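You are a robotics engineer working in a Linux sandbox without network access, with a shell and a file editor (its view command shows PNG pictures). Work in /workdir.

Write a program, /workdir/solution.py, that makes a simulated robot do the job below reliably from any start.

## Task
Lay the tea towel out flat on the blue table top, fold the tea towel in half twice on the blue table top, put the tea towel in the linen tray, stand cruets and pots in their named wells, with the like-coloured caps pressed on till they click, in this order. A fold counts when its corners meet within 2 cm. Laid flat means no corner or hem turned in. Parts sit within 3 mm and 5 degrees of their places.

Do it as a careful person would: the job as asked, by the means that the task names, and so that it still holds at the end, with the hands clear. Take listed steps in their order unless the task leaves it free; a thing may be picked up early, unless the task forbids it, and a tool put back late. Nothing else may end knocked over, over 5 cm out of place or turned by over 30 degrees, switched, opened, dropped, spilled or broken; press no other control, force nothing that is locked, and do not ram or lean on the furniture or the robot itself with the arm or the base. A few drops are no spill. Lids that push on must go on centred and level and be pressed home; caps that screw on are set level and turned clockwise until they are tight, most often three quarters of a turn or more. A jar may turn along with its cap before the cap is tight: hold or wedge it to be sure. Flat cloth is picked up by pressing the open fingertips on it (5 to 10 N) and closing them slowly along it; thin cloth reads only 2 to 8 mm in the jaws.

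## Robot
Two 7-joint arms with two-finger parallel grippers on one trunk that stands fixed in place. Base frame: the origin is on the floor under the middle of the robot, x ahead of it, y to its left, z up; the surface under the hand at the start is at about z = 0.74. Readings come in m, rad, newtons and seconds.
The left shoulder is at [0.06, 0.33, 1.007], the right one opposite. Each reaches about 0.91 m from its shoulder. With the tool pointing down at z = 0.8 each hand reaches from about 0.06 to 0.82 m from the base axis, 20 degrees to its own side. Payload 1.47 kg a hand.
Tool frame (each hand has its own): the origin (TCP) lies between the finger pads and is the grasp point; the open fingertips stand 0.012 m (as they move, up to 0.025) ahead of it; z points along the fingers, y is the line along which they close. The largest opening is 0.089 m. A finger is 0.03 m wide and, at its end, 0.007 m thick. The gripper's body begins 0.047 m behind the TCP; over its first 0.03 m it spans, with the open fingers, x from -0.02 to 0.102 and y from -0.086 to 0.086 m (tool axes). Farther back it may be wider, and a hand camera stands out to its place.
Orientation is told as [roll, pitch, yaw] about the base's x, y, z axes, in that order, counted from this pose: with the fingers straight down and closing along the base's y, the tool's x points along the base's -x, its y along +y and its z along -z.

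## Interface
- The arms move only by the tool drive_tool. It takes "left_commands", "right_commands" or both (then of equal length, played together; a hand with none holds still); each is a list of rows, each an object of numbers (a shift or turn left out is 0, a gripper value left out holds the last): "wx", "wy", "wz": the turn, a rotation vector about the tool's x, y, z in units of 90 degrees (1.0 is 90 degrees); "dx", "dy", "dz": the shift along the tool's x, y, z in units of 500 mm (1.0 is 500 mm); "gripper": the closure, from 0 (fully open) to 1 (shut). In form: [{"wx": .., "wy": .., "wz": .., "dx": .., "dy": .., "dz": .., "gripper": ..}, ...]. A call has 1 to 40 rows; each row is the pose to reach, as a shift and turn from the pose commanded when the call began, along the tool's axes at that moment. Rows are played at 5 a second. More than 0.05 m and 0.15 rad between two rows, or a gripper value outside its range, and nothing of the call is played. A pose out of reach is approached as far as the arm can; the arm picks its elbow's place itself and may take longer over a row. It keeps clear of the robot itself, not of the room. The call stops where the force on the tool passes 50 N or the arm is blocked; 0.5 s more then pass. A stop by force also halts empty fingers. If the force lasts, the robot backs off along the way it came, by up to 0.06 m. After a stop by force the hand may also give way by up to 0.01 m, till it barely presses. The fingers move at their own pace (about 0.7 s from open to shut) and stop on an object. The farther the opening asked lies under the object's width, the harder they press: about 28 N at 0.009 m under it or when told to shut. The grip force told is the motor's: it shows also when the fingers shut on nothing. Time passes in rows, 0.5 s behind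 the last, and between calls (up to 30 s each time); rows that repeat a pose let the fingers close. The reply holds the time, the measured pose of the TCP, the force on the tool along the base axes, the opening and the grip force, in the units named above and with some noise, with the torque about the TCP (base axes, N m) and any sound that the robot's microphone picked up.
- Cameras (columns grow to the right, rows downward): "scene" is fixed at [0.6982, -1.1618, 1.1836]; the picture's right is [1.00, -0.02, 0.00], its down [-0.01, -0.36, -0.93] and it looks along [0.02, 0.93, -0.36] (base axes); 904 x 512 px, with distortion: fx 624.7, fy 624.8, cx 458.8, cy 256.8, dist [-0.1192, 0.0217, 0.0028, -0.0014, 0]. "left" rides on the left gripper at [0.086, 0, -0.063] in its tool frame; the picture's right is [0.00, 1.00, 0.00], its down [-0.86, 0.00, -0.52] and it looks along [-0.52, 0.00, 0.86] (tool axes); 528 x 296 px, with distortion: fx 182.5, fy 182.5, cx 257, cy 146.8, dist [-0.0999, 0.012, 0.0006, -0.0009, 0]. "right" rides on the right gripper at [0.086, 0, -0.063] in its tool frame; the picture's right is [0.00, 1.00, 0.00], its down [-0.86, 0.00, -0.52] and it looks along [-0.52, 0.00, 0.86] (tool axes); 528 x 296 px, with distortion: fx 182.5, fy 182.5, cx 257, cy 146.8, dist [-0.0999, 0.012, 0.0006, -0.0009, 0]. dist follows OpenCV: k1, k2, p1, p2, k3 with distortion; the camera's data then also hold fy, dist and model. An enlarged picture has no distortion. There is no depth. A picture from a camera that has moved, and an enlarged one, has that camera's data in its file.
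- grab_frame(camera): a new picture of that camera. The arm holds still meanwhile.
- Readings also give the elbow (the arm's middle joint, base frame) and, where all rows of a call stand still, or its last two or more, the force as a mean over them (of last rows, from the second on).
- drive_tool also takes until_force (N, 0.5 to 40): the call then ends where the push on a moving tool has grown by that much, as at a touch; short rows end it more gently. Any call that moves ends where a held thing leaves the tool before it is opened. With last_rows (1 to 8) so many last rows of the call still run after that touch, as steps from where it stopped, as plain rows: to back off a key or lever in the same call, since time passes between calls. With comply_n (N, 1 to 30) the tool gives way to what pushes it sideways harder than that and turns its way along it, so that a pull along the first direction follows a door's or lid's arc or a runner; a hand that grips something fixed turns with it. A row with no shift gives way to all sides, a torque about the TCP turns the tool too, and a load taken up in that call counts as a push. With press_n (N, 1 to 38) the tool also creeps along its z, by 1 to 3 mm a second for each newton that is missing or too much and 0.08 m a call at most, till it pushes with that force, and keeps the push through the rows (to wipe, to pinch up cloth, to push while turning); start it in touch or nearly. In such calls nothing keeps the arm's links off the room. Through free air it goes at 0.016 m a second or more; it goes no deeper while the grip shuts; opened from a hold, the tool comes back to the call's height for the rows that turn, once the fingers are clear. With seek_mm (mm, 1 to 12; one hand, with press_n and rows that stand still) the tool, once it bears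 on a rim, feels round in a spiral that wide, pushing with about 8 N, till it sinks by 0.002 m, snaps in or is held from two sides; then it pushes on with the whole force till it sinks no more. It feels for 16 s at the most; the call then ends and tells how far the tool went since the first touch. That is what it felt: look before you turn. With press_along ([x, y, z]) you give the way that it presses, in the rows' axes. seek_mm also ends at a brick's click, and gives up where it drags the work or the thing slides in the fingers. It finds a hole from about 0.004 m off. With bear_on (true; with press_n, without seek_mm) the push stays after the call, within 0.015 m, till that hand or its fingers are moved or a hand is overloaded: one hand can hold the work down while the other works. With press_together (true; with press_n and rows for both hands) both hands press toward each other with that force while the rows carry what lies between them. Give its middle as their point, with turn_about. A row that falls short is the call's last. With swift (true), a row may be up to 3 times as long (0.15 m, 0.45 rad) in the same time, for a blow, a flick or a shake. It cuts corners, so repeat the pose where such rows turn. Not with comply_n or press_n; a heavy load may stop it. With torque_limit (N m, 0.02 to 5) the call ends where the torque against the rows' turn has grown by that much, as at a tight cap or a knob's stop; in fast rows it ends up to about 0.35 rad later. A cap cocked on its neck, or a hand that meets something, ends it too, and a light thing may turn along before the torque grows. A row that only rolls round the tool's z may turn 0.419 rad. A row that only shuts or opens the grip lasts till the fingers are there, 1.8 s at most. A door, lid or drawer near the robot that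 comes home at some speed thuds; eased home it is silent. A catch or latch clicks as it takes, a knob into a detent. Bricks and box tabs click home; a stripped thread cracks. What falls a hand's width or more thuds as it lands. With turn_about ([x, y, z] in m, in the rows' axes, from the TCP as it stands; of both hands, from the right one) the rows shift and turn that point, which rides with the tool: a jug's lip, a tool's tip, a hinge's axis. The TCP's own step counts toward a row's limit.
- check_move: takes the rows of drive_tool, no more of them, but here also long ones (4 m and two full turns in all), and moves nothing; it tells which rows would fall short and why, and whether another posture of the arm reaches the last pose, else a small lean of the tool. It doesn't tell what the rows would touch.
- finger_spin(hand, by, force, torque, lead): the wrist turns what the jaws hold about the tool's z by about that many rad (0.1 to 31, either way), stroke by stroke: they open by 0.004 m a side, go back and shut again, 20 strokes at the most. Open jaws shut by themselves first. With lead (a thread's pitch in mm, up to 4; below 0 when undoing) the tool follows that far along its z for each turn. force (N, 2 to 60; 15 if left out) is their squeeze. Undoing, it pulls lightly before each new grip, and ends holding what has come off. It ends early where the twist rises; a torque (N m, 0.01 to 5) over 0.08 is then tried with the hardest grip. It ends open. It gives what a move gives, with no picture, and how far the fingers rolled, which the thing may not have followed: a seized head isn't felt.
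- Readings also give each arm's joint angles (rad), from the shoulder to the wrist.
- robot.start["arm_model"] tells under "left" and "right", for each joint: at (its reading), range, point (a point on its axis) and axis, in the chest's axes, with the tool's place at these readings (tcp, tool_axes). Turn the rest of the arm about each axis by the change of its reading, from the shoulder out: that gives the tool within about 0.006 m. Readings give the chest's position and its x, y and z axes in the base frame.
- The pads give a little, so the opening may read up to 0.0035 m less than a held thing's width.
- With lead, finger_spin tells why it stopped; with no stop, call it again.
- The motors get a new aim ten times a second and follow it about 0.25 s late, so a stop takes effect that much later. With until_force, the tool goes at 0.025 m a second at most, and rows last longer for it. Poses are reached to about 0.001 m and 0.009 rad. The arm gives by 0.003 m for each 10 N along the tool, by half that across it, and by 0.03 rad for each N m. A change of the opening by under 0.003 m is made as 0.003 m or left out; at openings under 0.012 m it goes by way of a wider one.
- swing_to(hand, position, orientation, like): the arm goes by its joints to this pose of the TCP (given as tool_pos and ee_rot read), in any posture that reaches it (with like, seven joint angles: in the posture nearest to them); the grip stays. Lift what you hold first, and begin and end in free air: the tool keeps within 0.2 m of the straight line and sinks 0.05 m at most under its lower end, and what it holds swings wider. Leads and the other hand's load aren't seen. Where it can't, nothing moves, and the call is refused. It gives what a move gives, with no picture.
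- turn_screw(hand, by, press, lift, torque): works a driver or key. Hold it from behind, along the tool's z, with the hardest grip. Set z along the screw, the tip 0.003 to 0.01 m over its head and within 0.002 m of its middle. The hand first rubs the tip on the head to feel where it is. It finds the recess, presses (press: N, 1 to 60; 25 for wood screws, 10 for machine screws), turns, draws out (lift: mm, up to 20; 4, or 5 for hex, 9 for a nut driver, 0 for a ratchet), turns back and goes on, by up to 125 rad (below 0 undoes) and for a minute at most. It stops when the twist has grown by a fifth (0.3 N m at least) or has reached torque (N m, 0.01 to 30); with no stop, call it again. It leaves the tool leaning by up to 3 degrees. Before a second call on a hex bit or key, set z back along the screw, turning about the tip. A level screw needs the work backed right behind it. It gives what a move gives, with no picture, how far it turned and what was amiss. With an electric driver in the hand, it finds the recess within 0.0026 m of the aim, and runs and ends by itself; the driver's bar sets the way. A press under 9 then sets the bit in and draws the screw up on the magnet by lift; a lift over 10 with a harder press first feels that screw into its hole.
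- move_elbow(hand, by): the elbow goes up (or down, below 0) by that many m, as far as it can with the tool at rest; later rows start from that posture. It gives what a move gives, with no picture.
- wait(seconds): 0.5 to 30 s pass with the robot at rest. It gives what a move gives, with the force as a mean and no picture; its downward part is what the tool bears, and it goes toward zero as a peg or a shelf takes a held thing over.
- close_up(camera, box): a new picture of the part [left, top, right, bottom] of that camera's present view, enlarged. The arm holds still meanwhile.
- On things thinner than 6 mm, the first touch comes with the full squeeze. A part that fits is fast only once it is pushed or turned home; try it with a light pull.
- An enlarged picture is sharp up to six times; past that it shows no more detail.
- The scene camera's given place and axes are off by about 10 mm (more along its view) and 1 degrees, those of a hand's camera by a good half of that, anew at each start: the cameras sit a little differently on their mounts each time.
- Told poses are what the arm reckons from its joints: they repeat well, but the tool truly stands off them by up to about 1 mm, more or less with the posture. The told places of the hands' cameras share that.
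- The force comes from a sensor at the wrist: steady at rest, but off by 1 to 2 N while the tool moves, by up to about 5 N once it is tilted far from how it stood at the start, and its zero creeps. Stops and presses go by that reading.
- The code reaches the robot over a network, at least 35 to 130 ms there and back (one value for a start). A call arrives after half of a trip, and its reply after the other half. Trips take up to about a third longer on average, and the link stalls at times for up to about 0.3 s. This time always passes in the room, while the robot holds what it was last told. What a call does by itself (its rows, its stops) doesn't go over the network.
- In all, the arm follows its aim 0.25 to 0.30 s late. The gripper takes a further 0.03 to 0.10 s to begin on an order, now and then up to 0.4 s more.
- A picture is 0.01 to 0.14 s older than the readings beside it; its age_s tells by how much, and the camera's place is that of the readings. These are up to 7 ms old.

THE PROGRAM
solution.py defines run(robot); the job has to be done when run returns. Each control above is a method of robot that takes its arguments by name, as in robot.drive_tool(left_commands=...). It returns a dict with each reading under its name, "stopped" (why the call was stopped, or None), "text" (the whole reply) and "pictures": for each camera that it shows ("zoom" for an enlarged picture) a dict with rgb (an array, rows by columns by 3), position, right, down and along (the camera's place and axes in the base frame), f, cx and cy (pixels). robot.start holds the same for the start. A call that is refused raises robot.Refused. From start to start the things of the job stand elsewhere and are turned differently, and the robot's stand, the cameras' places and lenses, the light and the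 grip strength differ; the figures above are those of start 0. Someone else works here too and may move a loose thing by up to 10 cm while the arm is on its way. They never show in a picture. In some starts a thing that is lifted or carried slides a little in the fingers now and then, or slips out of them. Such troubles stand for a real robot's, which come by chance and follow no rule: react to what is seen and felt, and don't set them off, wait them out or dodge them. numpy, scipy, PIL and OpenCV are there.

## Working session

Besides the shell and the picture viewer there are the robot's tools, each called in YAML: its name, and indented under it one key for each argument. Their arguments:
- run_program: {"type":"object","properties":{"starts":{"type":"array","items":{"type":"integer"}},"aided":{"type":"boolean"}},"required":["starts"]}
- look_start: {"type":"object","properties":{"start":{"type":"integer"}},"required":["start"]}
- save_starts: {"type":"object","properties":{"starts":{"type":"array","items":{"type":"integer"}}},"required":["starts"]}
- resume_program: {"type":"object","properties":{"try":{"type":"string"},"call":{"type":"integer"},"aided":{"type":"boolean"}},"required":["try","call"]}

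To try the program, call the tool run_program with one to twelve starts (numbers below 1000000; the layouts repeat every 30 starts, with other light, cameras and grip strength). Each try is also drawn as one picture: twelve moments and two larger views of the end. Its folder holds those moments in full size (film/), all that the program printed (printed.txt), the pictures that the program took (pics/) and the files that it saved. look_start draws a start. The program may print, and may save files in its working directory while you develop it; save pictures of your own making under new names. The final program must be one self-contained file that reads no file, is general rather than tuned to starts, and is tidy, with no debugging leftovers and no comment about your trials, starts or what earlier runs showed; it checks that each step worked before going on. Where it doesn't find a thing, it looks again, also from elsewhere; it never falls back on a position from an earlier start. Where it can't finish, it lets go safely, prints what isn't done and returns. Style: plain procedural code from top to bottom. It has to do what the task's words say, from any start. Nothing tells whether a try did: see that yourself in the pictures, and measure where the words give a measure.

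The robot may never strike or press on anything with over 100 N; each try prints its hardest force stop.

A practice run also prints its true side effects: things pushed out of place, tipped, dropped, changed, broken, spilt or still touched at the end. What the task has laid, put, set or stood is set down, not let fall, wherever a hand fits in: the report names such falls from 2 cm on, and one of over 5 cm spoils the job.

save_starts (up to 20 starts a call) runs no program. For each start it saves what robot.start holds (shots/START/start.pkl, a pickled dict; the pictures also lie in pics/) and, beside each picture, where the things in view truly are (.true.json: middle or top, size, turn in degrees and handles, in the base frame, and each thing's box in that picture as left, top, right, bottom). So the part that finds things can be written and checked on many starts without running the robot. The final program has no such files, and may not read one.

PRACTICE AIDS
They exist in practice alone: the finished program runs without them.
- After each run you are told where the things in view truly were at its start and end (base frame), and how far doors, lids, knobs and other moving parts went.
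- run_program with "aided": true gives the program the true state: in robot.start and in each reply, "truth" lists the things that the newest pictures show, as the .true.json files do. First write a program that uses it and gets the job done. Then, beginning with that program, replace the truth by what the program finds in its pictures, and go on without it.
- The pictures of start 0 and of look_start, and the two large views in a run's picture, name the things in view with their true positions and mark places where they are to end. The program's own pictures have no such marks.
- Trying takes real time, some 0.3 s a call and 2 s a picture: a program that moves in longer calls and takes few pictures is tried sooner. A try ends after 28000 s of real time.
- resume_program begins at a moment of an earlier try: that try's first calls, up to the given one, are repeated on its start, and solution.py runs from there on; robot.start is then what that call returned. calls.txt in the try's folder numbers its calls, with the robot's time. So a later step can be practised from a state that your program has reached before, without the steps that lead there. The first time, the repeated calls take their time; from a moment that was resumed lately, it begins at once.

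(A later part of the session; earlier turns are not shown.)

View /workdir/v.png

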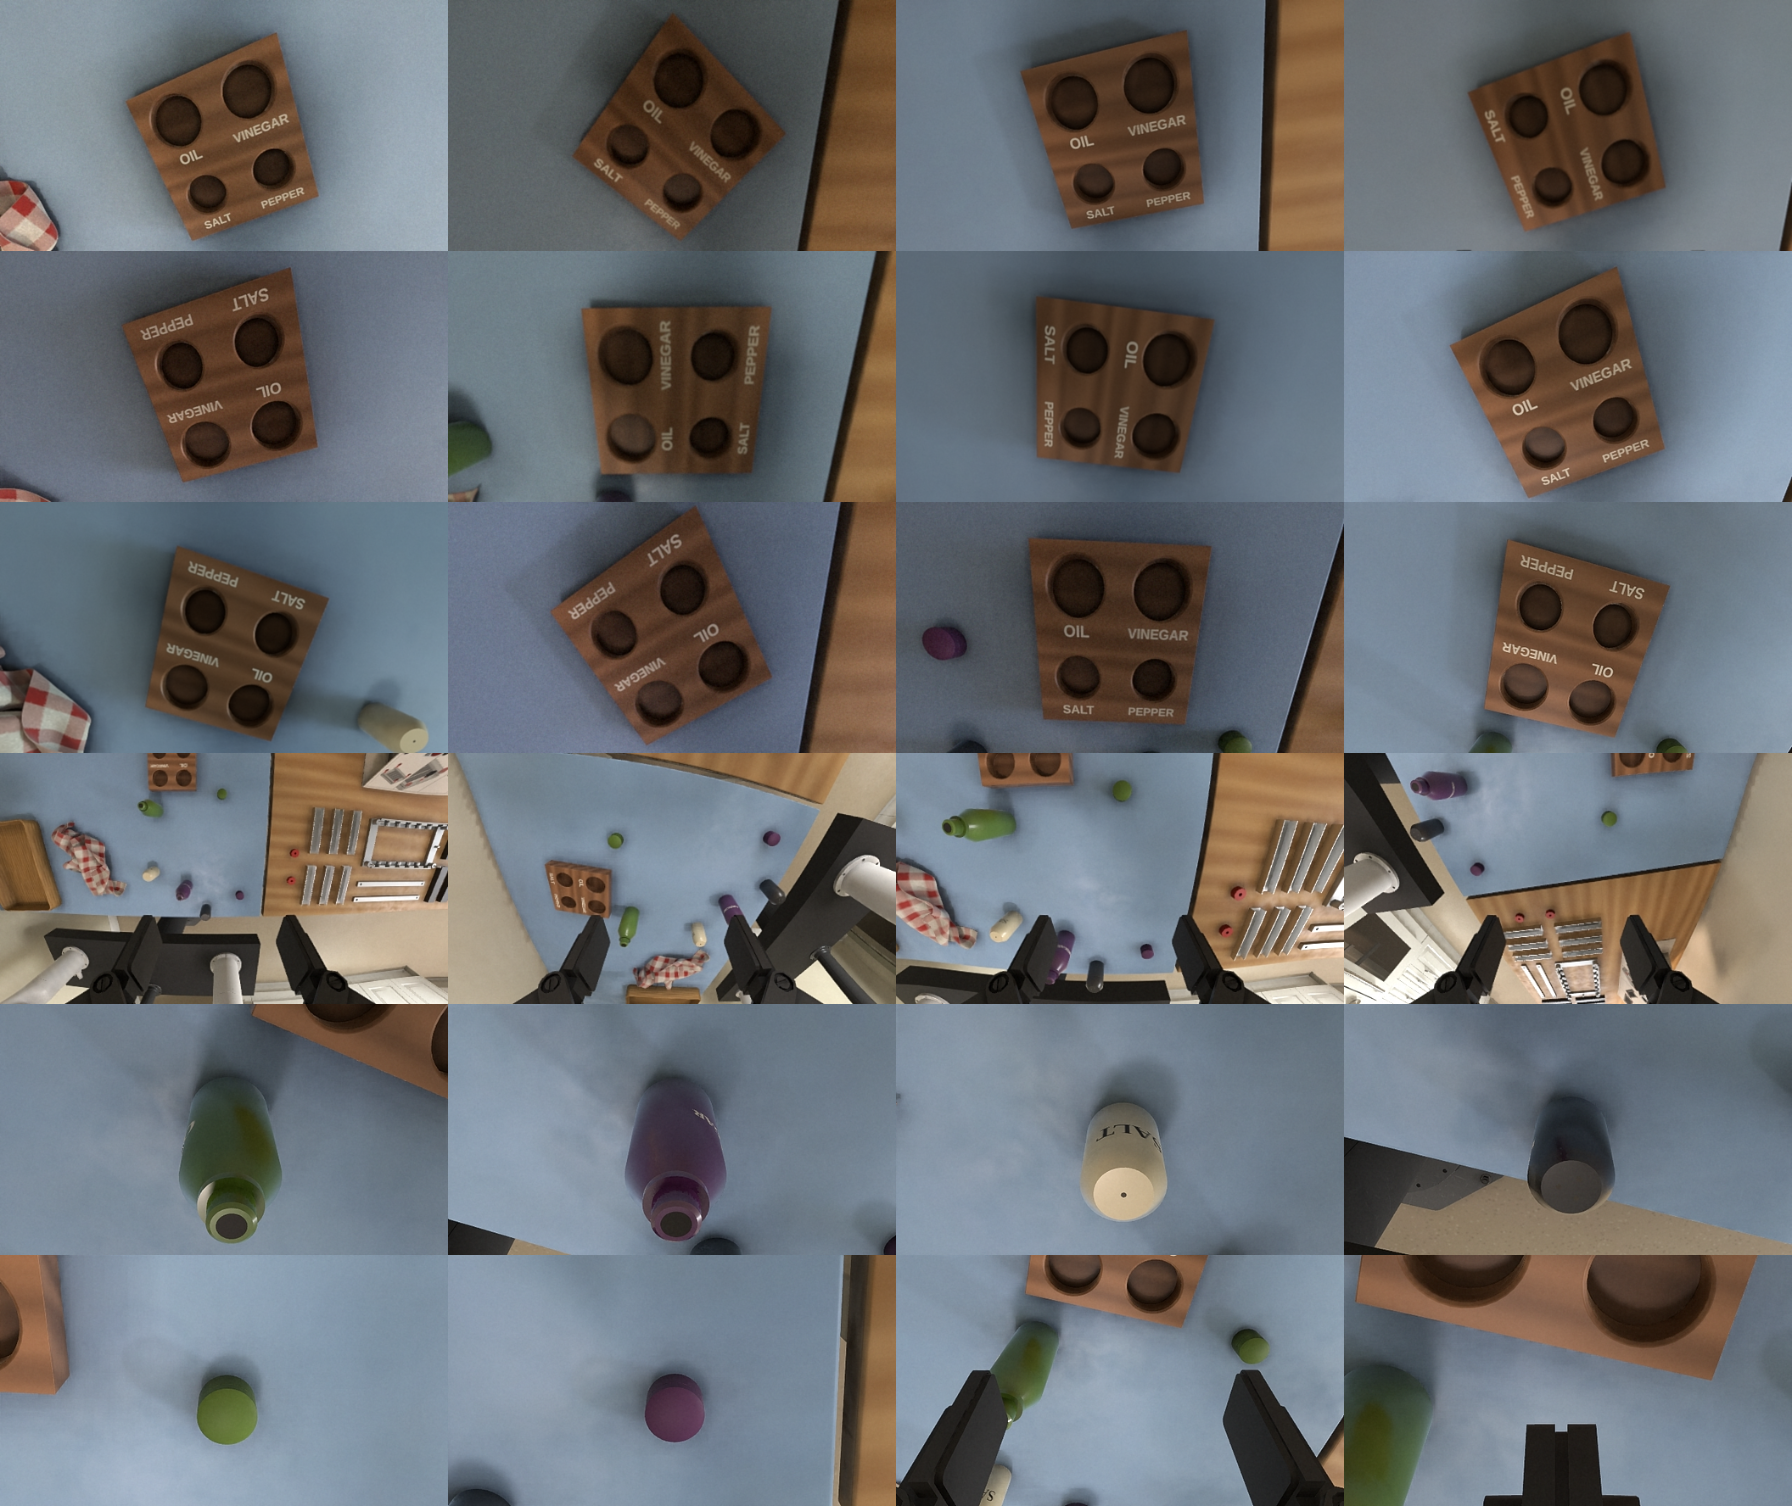

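```bash
cd /workdir && ls && cat dev/base.py && cat dev/cl.py
```

```text
dev
lay.png
lay.py
m0.png
m1.png
m2.png
mont.py
ortho.py
pics
room.py
runs
shots
sl.py
solution.py
start0
tab.py
v.png
import math, time, pickle
import numpy as np, cv2
from scipy.spatial.transform import Rotation as Rot

DOWN = np.diag([-1.0, 1.0, -1.0])
S = {}

def rot(yaw=0, pitch=0, roll=0):
    return Rot.from_euler("xyz", [roll, pitch, yaw], degrees=True).as_matrix() @ DOWN

def note(r):
    S["last"] = r
    return r

def pose(h):
    r = S["last"]
    return np.array(r[h + "_tool_pos"], float), Rot.from_euler("xyz", r[h + "_ee_rot"]).as_matrix() @ DOWN

def row(p0, R0, p, R, g=None):
    d = R0.T @ (np.asarray(p) - p0) / 0.5
    w = Rot.from_matrix(R0.T @ R).as_rotvec() / (np.pi / 2)
    o = dict(dx=float(d[0]), dy=float(d[1]), dz=float(d[2]), wx=float(w[0]), wy=float(w[1]), wz=float(w[2]))
    if g is not None: o["gripper"] = float(g)
    return o

def move(step=0.04, turn=0.13, hold=0, **kw):
    tg = {h: kw.pop(h) for h in ("left", "right") if h in kw}
    n = 1; st = {}
    for h, t in tg.items():
        p0, R0 = pose(h)
        p = p0 if t[0] is None else np.asarray(t[0], float)
        R = R0 if len(t) < 2 or t[1] is None else t[1]
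        w = Rot.from_matrix(R0.T @ R).as_rotvec()
        st[h] = (p0, R0, p, w, t[2] if len(t) > 2 else None)
        n = max(n, math.ceil(np.linalg.norm(p - p0) / step), math.ceil(np.linalg.norm(w) / turn))
    fr = [(i + 1) / n for i in range(n)] + [1.0] * hold
    for k in range(0, len(fr), 40):
        cm = {}
        for h, (p0, R0, p, w, g) in st.items():
            pc, Rc = pose(h)
            cm[h + "_commands"] = [row(pc, Rc, p0 + (p - p0) * f, R0 @ Rot.from_rotvec(w * f).as_matrix(), g) for f in fr[k:k + 40]]
        r = note(S["robot"].drive_tool(**cm, **kw))
        if r["stopped"]: break
    return r

def log(*a):
    print(*a, file=S["log"], flush=True)

def brief(r, tag=""):
    log(tag, "t", r.get("t"), "real %.0f" % (time.time() - S["t0"]), "stop", r["stopped"], "pics", list(r.get("pictures", {})))
    for h in ("left", "right"):
        if h + "_tool_pos" in r: log("   ", h, r[h + "_tool_pos"], r[h + "_ee_rot"], "F", r[h + "_force"], "gap", r[h + "_finger_gap"], r[h + "_grip_force"])
    for t in r.get("truth", []) or []:
        if t["name"] == "tea towel": log("    towel", t["own_corners"], t["lies_open"], t["top_z"])

def thing(r, name):
    return [t for t in r["truth"] if t["name"] == name and "centre" in t][0]

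def init(robot):
    S["robot"] = robot; S["last"] = robot.start; S["t0"] = time.time(); S["log"] = open("log.txt", "w")
    S["id"] = min(IDS.items(), key=lambda kv: np.linalg.norm(np.array(kv[0]) - robot.start.get("left_tool_pos", [0,0,0])))[1]

SH = {"left": np.array([0.06, 0.33, 1.007]), "right": np.array([0.06, -0.33, 1.007])}
CAM = np.array([0.086, 0, -0.063])

def aim(az, tilt, spin=180):
    """fingers lean by tilt toward azimuth az; spin 180 puts the camera on that side"""
    return (Rot.from_euler("z", az, degrees=True) * Rot.from_euler("y", -tilt, degrees=True) * Rot.from_euler("z", spin, degrees=True)).as_matrix() @ DOWN

def proj(pic, P):
    d = np.atleast_2d(P) - pic["position"]
    c = np.stack([d @ pic["right"], d @ pic["down"], d @ pic["along"]], -1)
    x, y = c[:, 0] / c[:, 2], c[:, 1] / c[:, 2]
    if "dist" in pic:
        k1, k2, p1, p2, k3 = pic["dist"]; r2 = x * x + y * y; k = 1 + k1 * r2 + k2 * r2 * r2
        x, y = x * k + 2 * p1 * x * y + p2 * (r2 + 2 * x * x), y * k + p1 * (r2 + 2 * y * y) + 2 * p2 * x * y
    return np.stack([pic["f"] * x + pic["cx"], pic.get("fy", pic["f"]) * y + pic["cy"]], -1)

def campic(h):
    p, R = pose(h)
    b = dict(S["robot"].start["pictures"][h])
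    b.update(position=p + R @ CAM, right=R @ [0, 1, 0], down=R @ [-0.8555, 0, -0.518], along=R @ [-0.518, 0, 0.8555])
    return b

def zoom(h, c, rad):
    pic = campic(h) if h != "scene" else S["robot"].start["pictures"]["scene"]
    a = np.linspace(0, 6.28, 12)
    u = proj(pic, np.array(c) + rad * np.stack([np.cos(a), np.sin(a), 0 * a], -1))
    H, W = pic["rgb"].shape[:2]
    box = [int(max(0, u[:, 0].min())), int(max(0, u[:, 1].min())), int(min(W, u[:, 0].max())), int(min(H, u[:, 1].max()))]
    return S["robot"].close_up(camera=h, box=box)

IDS = {(0.54, 0.03, 1.03): 0, (0.44, 0.16, 1.02): 1, (0.46, 0.05, 0.99): 2, (0.38, 0.07, 1.06): 3, (0.46, 0.02, 1.06): 4, (0.45, 0.09, 0.99): 5, (0.46, 0.2, 0.99): 6, (0.45, 0.11, 0.99): 7, (0.36, 0.14, 1.09): 8, (0.5, 0.08, 0.98): 9, (0.51, 0.1, 1.03): 10, (0.38, 0.07, 1.09): 11, (0.39, 0.03, 1.08): 12, (0.44, 0.14, 1.06): 13, (0.44, 0.15, 1.02): 14, (0.46, -0.0, 1.01): 15, (0.39, 0.05, 1.06): 16, (0.39, 0.06, 1.07): 17, (0.46, 0.07, 1.03): 18, (0.39, 0.05, 1.08): 19, (0.49, 0.1, 1.01): 20, (0.44, 0.14, 0.99): 21, (0.58, 0.22, 0.99): 22, (0.44, 0.16, 1.03): 23, (0.39, 0.03, 1.05): 24, (0.39, 0.05, 1.09): 25, (0.49, 0.1, 1.04): 26, (0.46, 0.04, 0.99): 27, (0.45, 0.09, 1.03): 28, (0.46, 0.02, 1.05): 29}

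def home(robot):
    for h, y in (("right", -0.30), ("left", 0.25)):
        R = aim(0, 15)
        note(robot.swing_to(hand=h, position=[0.5, y, 1.1], orientation=[float(v) for v in Rot.from_matrix(R @ DOWN).as_euler("xyz")], like=[0, -0.3, 0, 1.9, 0, 1.3, 0]))

def azim(h, p):
    return math.degrees(math.atan2(p[1] - SH[h][1], p[0] - SH[h][0]))

def corners():
    return np.array(thing(S["robot"].grab_frame(camera="scene"), "tea towel")["own_corners"])

def still(h, gs):
    return [dict(gripper=float(g)) for g in gs]

TZ = 0.74
def unit(v): return np.asarray(v, float) / np.linalg.norm(v)
def dirv(a): return np.array([math.cos(math.radians(a)), math.sin(math.radians(a))])
def P3(xy, z): return np.array([xy[0], xy[1], z])
def ang(v): return math.degrees(math.atan2(v[1], v[0]))
def wrap(a): return (a + 180) % 360 - 180

def stretch_of(h, p, R):
    z = R[:, 2]; v = p - 0.247 * z - SH[h]
    u = v - z * (v @ z)
    return np.linalg.norm(v - 0.076 * u / np.linalg.norm(u))

def tip_pose(h, tip, az, tilt=0):
    """TCP pose for closed fingertips at tip; leans as much as reach asks"""
    s = 1 if abs(wrap(az - azim(h, tip))) <= 90 else -1
    for t in range(0, 50, 3):
        R = aim(az, tilt + s * t); p = np.asarray(tip) - 0.025 * R[:, 2]
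        if stretch_of(h, p, R) < 0.615: break
    return p, R

def path(step=0.04, turn=0.13, ease=True, **kw):
    """way points (p, R) for each hand, same number; one smooth call"""
    tg = {h: [pose(h)] + list(kw.pop(h)) for h in ("left", "right") if h in kw}
    grip = kw.pop("grip", None)
    m = len(next(iter(tg.values())))
    cost = [max(max(np.linalg.norm(w[i + 1][0] - w[i][0]) / step, Rot.from_matrix(w[i][1].T @ w[i + 1][1]).magnitude() / turn) for w in tg.values()) + 1e-6 for i in range(m - 1)]
    cum = np.r_[0, np.cumsum(cost)]
    n = math.ceil(cum[-1])
    sp = np.ones(n + (2 if ease else 0))
    if ease: sp[0] *= 0.33; sp[-1] *= 0.33; sp[1] *= 0.67; sp[-2] *= 0.67
    ts = np.cumsum(sp) / sp.sum() * cum[-1]
    for k in range(0, len(ts), 40):
        cm = {}
        for h, w in tg.items():
            pc, Rc = pose(h); rows = []
            for t in ts[k:k + 40]:
                i = min(np.searchsorted(cum, t) - 1, m - 2); f = (t - cum[i]) / cost[i]
                R = w[i][1] @ Rot.from_rotvec(f * Rot.from_matrix(w[i][1].T @ w[i + 1][1]).as_rotvec()).as_matrix()
                rows.append(row(pc, Rc, w[i][0] + f * (w[i + 1][0] - w[i][0]), R, grip))
            cm[h + "_commands"] = rows
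        r = note(S["robot"].drive_tool(**cm, **kw))
        if "out of reach" in r["text"]: log("REACH", [l for l in r["text"].split("\n") if "out of reach" in l])
        if r["stopped"]: break
    return r

def up(w, dz): return (w[0] + [0, 0, dz], w[1])

def grip(hs, g):
    return note(S["robot"].drive_tool(**{h + "_commands": still(h, [g]) for h in hs}))

def pinch(tg, g0=0.4, press=5):
    """tg: hand -> pose with the closed tips on the table"""
    path(grip=g0, **{h: [up(w, 0.08), up(w, 0.005)] for h, w in tg.items()})
    gs = [g0] * 4 + list(np.linspace(g0, 0.88, 7)[1:]) + [0.88]
    r = note(S["robot"].drive_tool(**{h + "_commands": [dict(gripper=float(g), dx=0.0002 * (i % 2 + 1)) for i, g in enumerate(gs)] for h in tg}, press_n=press)); brief(r, "pinch")
    r = note(S["robot"].drive_tool(**{h + "_commands": [dict(dz=-0.007), dict(dz=-0.007), dict(dz=-0.007, gripper=1.0), dict(dz=-0.007, gripper=1.0)] for h in tg})); brief(r, "firm")

def snap(*cams):
    for c in cams: r = S["robot"].grab_frame(camera=c)
    return r
```

```bash
cd /workdir && cat dev/e6.py && cat ortho.py && cat lay.py && cat room.py && cat mont.py && cat sl.py && cat shots/0/pics/000_scene.true.json | head -c 6000
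```

```text
def run(robot):
    init(robot)
    shots = []
    def keep(r, tag, h):
        for k, p in r["pictures"].items(): shots.append(dict(p, tag=tag, hand=h, pose=pose(h) if h != "scene" else None))
    home(robot)
    for k, (x, yl, yr, z, tilt, spin) in enumerate([(0.5, 0.22, -0.30, 1.14, 15, 180), (0.58, 0.17, -0.33, 0.98, 0, 100), (0.56, 0.12, -0.30, 0.92, 10, 180), (0.58, 0.12, -0.33, 1.0, 0, 260)]):
        brief(path(left=[(np.array([x, yl, z]), aim(0, tilt, spin))], right=[(np.array([x, yr, z]), aim(0, tilt, spin))], turn=0.145, step=0.048, ease=False))
        for h in ("left", "right"): keep(robot.grab_frame(camera=h), "cal%d" % k, h)
    tr = {t["name"]: t for t in robot.start["truth"] + S["last"]["truth"]}
    path(left=[(np.array([0.45, 0.35, 1.1]), aim(0, 15))], right=[(np.array([0.55, -0.3, 1.0]), aim(0, 15))], turn=0.145, step=0.048, ease=False)
    for name in ("oil cruet", "vinegar cruet", "salt pot", "pepper pot", "green cruet cap", "purple cruet cap", "wooden cruet stand"):
        c = np.array(tr[name]["centre"])
        p, R = tip_pose("right", [c[0], c[1], 0.875], azim("right", c), 0 if "stand" not in name else 10)
        if "stand" in name: p, R = tip_pose("right", [c[0] - 0.05, c[1], 0.875], azim("right", c), 10)
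        brief(path(right=[(p, R)], turn=0.145, step=0.048, ease=False))
        keep(zoom("right", c, 0.11 if "stand" in name else 0.06), name, "right")
    keep(robot.close_up(camera="right", box=[130, 120, 390, 266]), "open", "right")
    grip(["right"], 1)
    keep(robot.close_up(camera="right", box=[200, 130, 320, 200]), "shut", "right")
    pickle.dump(shots, open("shots.pkl", "wb"))
import json,cv2,numpy as np,sys
def load(f):
    p=json.load(open(f[:-4]+'.json')); p={k:(np.array(v) if isinstance(v,list) else v) for k,v in p.items()}; p['rgb']=cv2.imread(f)[...,::-1].copy(); return p
def proj(pic, P):
    d = P - pic["position"]
    z=np.maximum(d @ pic["along"],1e-3); x, y = d @ pic["right"]/z, d @ pic["down"]/z
    if "dist" in pic:
        k1, k2, p1, p2, k3 = pic["dist"]; r2 = x * x + y * y; k = 1 + k1 * r2 + k2 * r2 * r2
        x, y = x * k + 2 * p1 * x * y + p2 * (r2 + 2 * x * x), y * k + p1 * (r2 + 2 * y * y) + 2 * p2 * x * y
    return np.stack([pic["f"] * x + pic["cx"], pic.get("fy", pic["f"]) * y + pic["cy"]], -1)
def ortho(pic,x0,x1,y0,y1,res=0.001,z=0.741):
    X,Y=np.meshgrid(np.arange(x1,x0,-res),np.arange(y1,y0,-res),indexing='ij')
    u=proj(pic,np.stack([X,Y,np.full_like(X,z)],-1)).astype(np.float32)
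    return cv2.remap(pic['rgb'],u[...,0],u[...,1],cv2.INTER_CUBIC)
import json,pickle,numpy as np,cv2
def truth(s):
    th={}
    for c in ['scene','left','right']:
        for t in json.load(open(f'/workdir/shots/{s}/pics/000_{c}.true.json'))['things']:
            k=t['name']+('_top' if 'top' in t else '')
            th.setdefault(k,t)
    return th
if __name__=='__main__':
  ims=[]
  for s in range(30):
    th=truth(s)
    S=280
    im=np.full((270,380,3),255,np.uint8)
    P=lambda x,y:(int(190-y*S),int(270-(x-0.2)*S))
    def rect(c,sz,yaw,col):
        a=np.radians(yaw);u=np.array([np.cos(a),np.sin(a)]);v=np.array([-u[1],u[0]])
        pts=[np.array(c[:2])+u*i*sz[0]/2+v*j*sz[1]/2 for i,j in[(1,1),(1,-1),(-1,-1),(-1,1)]]
        cv2.polylines(im,[np.array([P(*p) for p in pts])],True,col,1)
    for k,t in th.items():
        if k.endswith('_top'): rect(t['top'],t['size'],t['yaw'],(200,100,0))
        elif k=='tea towel':
            cv2.polylines(im,[np.array([P(*p[:2]) for p in t['corners']])],True,(0,0,255),1)
            for i,p in enumerate(t['own_corners']): cv2.putText(im,str(i),P(*p[:2]),0,0.4,(0,0,0),1)
        elif 'stand' in k: rect(t['centre'],t['size'],t['yaw'],(0,60,120))
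        elif 'cruet' in k or 'pot' in k: cv2.circle(im,P(*t['centre'][:2]),int(t['size'][0]/2*S),(0,120,0),-1 if 'cap' not in k else 1)
    for y in(.33,-.33): cv2.circle(im,P(0.06,y),int(0.8*S),(200,200,200),1)
    cv2.putText(im,str(s),(3,15),0,0.6,(0,0,0),2)
    ims.append(im)
  cv2.imwrite('lay.png',np.vstack([np.hstack(ims[i*5:i*5+5]) for i in range(6)]))
from lay import *
def rect(c,sz,yaw):
    a=np.radians(yaw);u=np.array([np.cos(a),np.sin(a)]);v=np.array([-u[1],u[0]])
    return np.array([np.array(c[:2])+u*i*sz[0]/2+v*j*sz[1]/2 for i,j in[(1,1),(1,-1),(-1,-1),(-1,1)]])
def sep(A,B):
    best=-9
    for P,Q in((A,B),(B,A)):
        for i in range(4):
            e=P[(i+1)%4]-P[i]; n=np.array([-e[1],e[0]])/np.linalg.norm(e)
            if n@(P[i]-P.mean(0))<0:n=-n
            best=max(best,((Q-P[i])@n).min())
    return best
for s in range(30):
    th=truth(s)
    tr=th.get('linen tray_top') or th.get('linen tray'); tb=th.get('blue table top_top')
    if tb is None: print(s,'no table'); continue
    T=rect(tr.get('top',tr.get('centre')),[.32,.24],tr['yaw']); st=th['wooden cruet stand']; Q=rect(st['centre'],st['size'],st['yaw'])
    edge=tb['top'][0]-.345; out=[]
    for dims in ([.45,.32],[.32,.45]):
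      best=(-9,)
      for a in range(-30,31,3):
        R0=rect([0,0],dims,a); cx=edge+.015-R0[:,0].min()
        for cy in np.arange(-.3,.3,.005):
            R=R0+[cx,cy]; c=min(sep(R,T),sep(R,Q))
            if c-abs(a)*.0003>best[0]: best=(c-abs(a)*.0003,c,a,cy)
      out.append(np.round(best[1:],3))
    print(s,'edge %.3f yc %.2f'%(edge,tb['top'][1]),*out,'tray room left %.3f'%(tb['top'][1]+.545-T[:,1].max()),'stand dist %.2f'%np.hypot(st['centre'][0]-.06,st['centre'][1]+.33))
import sys,cv2,numpy as np
# usage: mont.py cols width files...
cols=int(sys.argv[1]); w=int(sys.argv[2]); ims=[]
for f in sys.argv[3:]:
    im=cv2.imread(f); h=int(round(w*296/528))
    s=min(w/im.shape[1],h/im.shape[0]); im=cv2.resize(im,None,fx=s,fy=s,interpolation=cv2.INTER_AREA if s<1 else cv2.INTER_CUBIC)[:h,:w]
    o=np.zeros((h,w,3),np.uint8); o[:im.shape[0],:im.shape[1]]=im
    cv2.putText(o,'/'.join(f.replace('/pics','').replace('/film','').split('/')[-2:])[:-4],(3,12),0,0.4,(0,255,255),1); ims.append(o)
while len(ims)%cols: ims.append(np.zeros_like(ims[0]))
cv2.imwrite('/workdir/v.png',np.vstack([np.hstack(ims[i:i+cols]) for i in range(0,len(ims),cols)]))
import sys,re
for f in sys.argv[1:]:
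    print('##',f); o=''
    for l in open(f):
        l=l.rstrip()
        m=re.match(r'\s+(left|right) (\[.*?\]) \[.*?\] F (\[.*?\]) gap (\S+) (\S+)',l)
        if m: o+=f" {m[1][0].upper()} z{eval(m[2])[2]:.4f} fz{eval(m[3])[2]} g{float(m[4])*1000:.1f}/{m[5]}"
        elif l.startswith('    towel'):
            if not o.startswith(('press','pinch')): o+=' '+l[10:].replace(', ',',').replace('0.','.')
        else:
            print(o); o=l.replace('stop None ','').replace('pics []','')[:130]
    print(o)
{"time_s": 0.0, "things": [{"name": "tea towel", "centre": [0.587, -0.026, 0.761], "corners": [[0.446, 0.006, 0.748], [0.467, -0.121, 0.747], [0.717, -0.022, 0.742], [0.718, 0.033, 0.746]], "top_z": 0.813, "own_corners": [[0.717, -0.022, 0.742], [0.633, 0.023, 0.741], [0.48, -0.128, 0.743], [0.536, -0.037, 0.765]], "lies_open": 0.2, "box": [315, 225, 461, 279]}, {"name": "blue table top", "top": [0.73, -0.05, 0.74], "size": [1.09, 0.69], "yaw": 90.0}, {"name": "linen tray", "top": [0.635, 0.284, 0.745], "size": [0.31, 0.23], "yaw": -169.0}, {"name": "wooden cruet stand", "centre": [0.7, -0.28, 0.752], "size": [0.132, 0.14, 0.024], "yaw": -64.0, "tilt": 0, "foot_top_z": [0.74, 0.764], "box": [396, 283, 512, 346]}, {"name": "oil cruet", "centre": [0.447, -0.491, 0.791], "size": [0.042, 0.042, 0.102], "yaw": -36.0, "tilt": 0, "foot_top_z": [0.74, 0.842], "box": [234, 318, 273, 401]}, {"name": "vinegar cruet", "centre": [0.532, -0.456, 0.791], "size": [0.042, 0.042, 0.102], "yaw": 26.0, "tilt": 0, "foot_top_z": [0.74, 0.842], "box": [308, 307, 343, 386]}, {"name": "salt pot", "centre": [0.447, -0.415, 0.77], "size": [0.036, 0.036, 0.06], "yaw": 53.0, "tilt": 0, "foot_top_z": [0.74, 0.8], "box": [258, 319, 286, 368]}, {"name": "pepper pot", "centre": [0.502, -0.56, 0.77], "size":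 [0.036, 0.036, 0.06], "yaw": 71.0, "tilt": 0, "foot_top_z": [0.74, 0.8], "box": [266, 375, 302, 434]}, {"name": "green cruet cap", "centre": [0.485, -0.32, 0.75], "size": [0.027, 0.027, 0.02], "yaw": 74.0, "tilt": 0, "foot_top_z": [0.74, 0.76], "box": [302, 315, 315, 333]}, {"name": "purple cruet cap", "centre": [0.532, -0.201, 0.75], "size": [0.027, 0.027, 0.02], "yaw": -57.0, "tilt": 0, "foot_top_z": [0.74, 0.76], "box": [345, 285, 361, 301]}, {"name": "linen tray", "centre": [0.635, 0.284, 0.765], "size": [0.32, 0.24, 0.05], "yaw": -169.0, "tilt": 0, "foot_top_z": [0.74, 0.79], "box": [354, 180, 499, 232]}, {"name": "red thumb nut", "centre": [0.52, -0.69, 0.748], "size": [0.026, 0.026, 0.016], "yaw": 90.0, "tilt": 0, "foot_top_z": [0.74, 0.756], "box": [260, 482, 288, 510]}, {"name": "red thumb nut", "centre": [0.61, -0.69, 0.748], "size": [0.026, 0.026, 0.016], "yaw": 90.0, "tilt": 0, "foot_top_z": [0.74, 0.756], "box": [351, 483, 378, 510]}]}
```

View /workdir/start0/pics/000_scene.png

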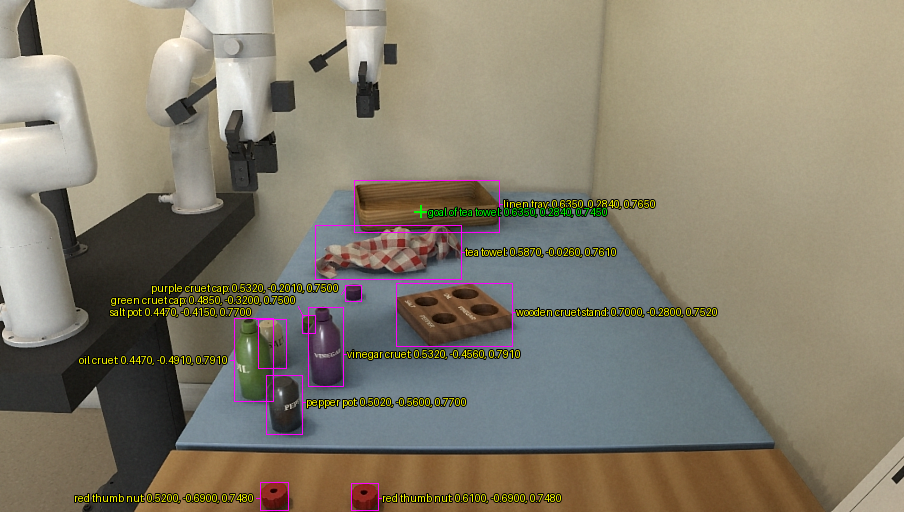

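```bash
cd /workdir && cat dev/e5.py; echo ------; cat dev/e4.py; ls runs; ls runs/008_start1 runs/008_start1/pics; python3 sl.py runs/008_start1/log.txt | tail -60
```

```text
def run(robot):
    init(robot)
    note(robot.wait(seconds=0.5))
    C = corners(); log(C)
    edge, y0 = 0.385, 0.04
    tg = {"left": tip_pose("left", P3(C[0][:2] + [-0.02, -0.015], TZ), 0), "right": tip_pose("right", P3(C[1][:2] + [-0.015, 0.015], TZ), 0)}
    pinch(tg); snap("left", "right")
    xs = edge + 0.34
    L = lambda x, y, z, t=15: tip_pose("left", [x, y, z], 0, t)
    Rr = lambda x, y, z, t=15: tip_pose("right", [x, y, z], 0, t)
    brief(path(left=[up(tg["left"], 0.12), L(xs - 0.05, y0 + 0.12, 1.19)], right=[up(tg["right"], 0.12), Rr(xs - 0.05, y0 - 0.12, 1.19)]), "lift")
    brief(path(left=[L(xs - 0.05, y0 + 0.2, 1.19)], right=[Rr(xs - 0.05, y0 - 0.2, 1.19)], until_force=1.5, ease=False), "stretch"); snap("scene", "left", "right")
    half = (pose("left")[0][1] - pose("right")[0][1]) / 2 - 0.003
    log("half", half)
    ways = [(xs + 0.08, 1.16, 35), (xs - 0.05, 1.02, 15), (edge + 0.10, 0.81, 15), (edge + 0.04, 0.75, 15)]
    brief(path(left=[L(x, y0 + half, z, t) for x, z, t in ways], right=[Rr(x, y0 - half, z, t) for x, z, t in ways], step=0.03), "lay")
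    grip(("left", "right"), 0.4)
    brief(path(left=[up(pose("left"), 0.1), tip_pose("left", [edge + 0.15, y0 + 0.05, 1.12], 0, 15)], right=[up(pose("right"), 0.1), Rr(0.55, y0 - 0.35, 1.05)]), "away"); snap("scene", "left")
    zoom("left", [0.62, y0, 0.74], 0.27)
------
def run(robot):
    init(robot)
    tw = thing(robot.start, "tea towel")
    C = np.array(tw["own_corners"]); c = np.array(tw["centre"])
    home(robot)
    r = snap("left")
    top = [t for t in r["truth"] if t["name"] == "blue table top"][0]["top"]
    edge, yc = top[0] - 0.345, top[1]
    y0 = yc - 0.02
    p = C[2][:2] + 0.012 * unit((c - C[2])[:2])
    w = tip_pose("right", P3(p, TZ), 20)
    pinch({"right": w})
    xm = edge + 0.17
    hang = tip_pose("right", [xm, y0 + 0.10, 1.30], 35, 35)
    brief(path(right=[up(w, 0.15), hang], left=[tip_pose("left", [0.5, 0.35, 1.1], 0, 15)] * 2), "hang"); snap("scene", "left")
    brief(path(right=[tip_pose("right", [xm, y0 + 0.08, 1.22], 35, 35), tip_pose("right", [xm, y0 - 0.24, 0.98], 35, 35)], left=[tip_pose("left", [xm, y0 + 0.2, 1.1], 0, 15), tip_pose("left", [xm, y0 + 0.1, 1.0], 0, 15)], step=0.03), "trail"); snap("scene", "left")
    C = corners()
    d = unit(pose("right")[0][:2] - C[0][:2])
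    w = tip_pose("left", P3(C[0][:2] + 0.015 * d, TZ), -60)
    pinch({"left": w})
    xs = edge + 0.30
    L = lambda x, y, z, t=25: tip_pose("left", [x, y, z], -50, t)
    Rr = lambda x, y, z, t=25: tip_pose("right", [x, y, z], 50, t)
    brief(path(left=[up(w, 0.1), L(xs, y0 + 0.17, 1.06)], right=[up(pose("right"), 0.02), Rr(xs, y0 - 0.17, 1.06)]), "lift")
    brief(path(left=[L(xs, y0 + 0.3, 1.06)], right=[Rr(xs, y0 - 0.3, 1.06)], until_force=2, ease=False), "stretch"); snap("scene", "left", "right")
    half = (pose("left")[0][1] - pose("right")[0][1]) / 2 + 0.025 * -0.32 - 0.008
    log("half", half)
    ways = [(xs, 0.99), (edge + 0.07, 0.79), (edge + 0.04, 0.75)]
    brief(path(left=[L(x, y0 + half, z) for x, z in ways], right=[Rr(x, y0 - half, z) for x, z in ways], step=0.03), "lay")
    grip(("left", "right"), 0.6)
    brief(path(left=[up(pose("left"), 0.1), tip_pose("left", [edge + 0.1, y0 + 0.1, 1.05], 0, 15)], right=[up(pose("right"), 0.1), Rr(xm, y0 - 0.35, 1.05)]), "away"); snap("scene", "left")
    C = corners()
    i = 1 if np.linalg.norm(C[1] - C[0]) < np.linalg.norm(C[3] - C[0]) else 3
    j = 4 - i
    ctr = C.mean(0)
    # long side: left takes its own end of the diagonal, right takes the far tip
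    a, b = C[0][:2], C[j][:2]
    e = ang(a - b) - 90
    tg = {"left": tip_pose("left", P3(a + 0.025 * unit(ctr[:2] - a), TZ), e), "right": tip_pose("right", P3(b + 0.02 * unit(ctr[:2] - b), TZ), e)}
    pinch(tg)
    xs = edge + 0.36
    L = lambda x, y, z, t=15: tip_pose("left", [x, y, z], 0, t)
    Rr = lambda x, y, z, t=15: tip_pose("right", [x, y, z], 0, t)
    brief(path(left=[up(tg["left"], 0.12), L(xs - 0.05, y0 + 0.13, 1.12)], right=[up(tg["right"], 0.12), Rr(xs - 0.05, y0 - 0.13, 1.12)]), "lift")
    brief(path(left=[L(xs - 0.05, y0 + 0.3, 1.12)], right=[Rr(xs - 0.05, y0 - 0.3, 1.12)], until_force=2, ease=False), "stretch"); snap("scene", "left", "right")
    half = (pose("left")[0][1] - pose("right")[0][1]) / 2 - 0.004
    log("half", half)
    ways = [(xs + 0.04, 1.05), (edge + 0.10, 0.79), (edge + 0.04, 0.75)]
    brief(path(left=[L(x, y0 + half, z) for x, z in ways], right=[Rr(x, y0 - half, z) for x, z in ways], step=0.03), "lay")
    grip(("left", "right"), 0.5)
    brief(path(left=[up(pose("left"), 0.1), tip_pose("left", [edge + 0.12, y0 + 0.05, 1.08], 0, 15)], right=[up(pose("right"), 0.1), Rr(xm, y0 - 0.35, 1.05)]), "away"); snap("scene", "left")
002_start1
004_start0
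005_start0
005_start1
005_start2
005_start3
005_start4
005_start5
006_start0
006_start9
007_start1
007_start15
007_start25
008_start1
009_start0
009_start10
009_start12
009_start17
009_start24
009_start26
009_start29
009_start3
009_start4
009_start5
009_start7
009_start8
runs/008_start1:
calls.txt
film
film.png
log.txt
pics
printed.txt
solution.py

runs/008_start1/pics:
055_left.json
055_left.png
057_scene.json
057_scene.png
062_left.json
062_left.png
063_right.json
063_right.png
067_scene.json
067_scene.png
068_left.json
068_left.png
069_right.json
069_right.png
074_scene.json
074_scene.png
075_left.json
075_left.png
076_zoom.json
076_zoom.png
## runs/008_start1/log.txt

[[ 0.479  0.163  0.741]
 [ 0.468 -0.107  0.765]
 [ 0.678 -0.134  0.749]
 [ 0.624  0.125  0.742]]
pinch t 90.9 real 34  L z0.7679 fz5.8 g12.9/9.7 R z0.7683 fz4.9 g13.3/8.2
firm t 93.3 real 51  L z0.7723 fz5.1 g2.2/27.5 R z0.7698 fz2.9 g8.9/25.7 [[.485,.144,.755],[.458,-.092,.759],[.675,-.14,.753],[.622,.122,.741]] .51 .774
lift t 97.0 real 74  L z1.2085 fz0.0 g2.2/28.0 R z1.2084 fz-0.6 g8.5/24.1 [[.694,.156,1.203],[.671,-.08,1.201],[.633,-.138,.774],[.657,.163,.755]] .12 1.223
stretch t 98.0 real 81 stop stopped in row 1 (left hand): the force on the tool changed by as much as was asked; the commanded pos L z1.2082 fz0.2 g2.2/27.7 R z1.2073 fz-0.4 g7.8/22.3 [[.694,.156,1.203],[.671,-.078,1.2],[.637,-.136,.772],[.632,.164,.756]] .12 1.223
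half 0.1118
lay t 103.8 real 112  L z0.7747 fz1.0 g2.2/27.8 R z0.7767 fz0.0 g7.0/21.0 [[.45,.154,.765],[.427,-.076,.767],[.78,-.125,.741],[.755,.173,.743]] .73 .785
away t 108.2 real 126  L z1.1444 fz0.1 g52.9/0.1 R z1.0729 fz0.1 g52.9/0.0 [[.463,.167,.764],[.44,-.088,.761],[.779,-.125,.742],[.752,.173,.744]] .73 .772
```

```bash
cd /workdir && ls runs/007_start1/pics runs/007_start15/pics && python3 mont.py 3 600 runs/007_start1/pics/*scene.png runs/008_start1/pics/*scene.png runs/008_start1/pics/076_zoom.png
```

```text
runs/007_start1/pics:
000_left.json
000_left.png
000_right.json
000_right.png
000_scene.json
000_scene.png
004_left.json
004_left.png
011_scene.json
011_scene.png
012_left.json
012_left.png
014_scene.json
014_scene.png
015_left.json
015_left.png
016_scene.json
016_scene.png
025_scene.json
025_scene.png
026_left.json
026_left.png
027_right.json
027_right.png
032_scene.json
032_scene.png
033_left.json
033_left.png
034_scene.json
034_scene.png
044_scene.json
044_scene.png
045_left.json
045_left.png
046_right.json
046_right.png
052_scene.json
052_scene.png
053_left.json
053_left.png

runs/007_start15/pics:
000_left.json
000_left.png
000_right.json
000_right.png
000_scene.json
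000_scene.png
004_left.json
004_left.png
012_scene.json
012_scene.png
013_left.json
013_left.png
016_scene.json
016_scene.png
017_left.json
017_left.png
018_scene.json
018_scene.png
027_scene.json
027_scene.png
028_left.json
028_left.png
029_right.json
029_right.png
034_scene.json
034_scene.png
035_left.json
035_left.png
036_scene.json
036_scene.png
045_scene.json
045_scene.png
046_left.json
046_left.png
047_right.json
047_right.png
053_scene.json
053_scene.png
054_left.json
054_left.png
```

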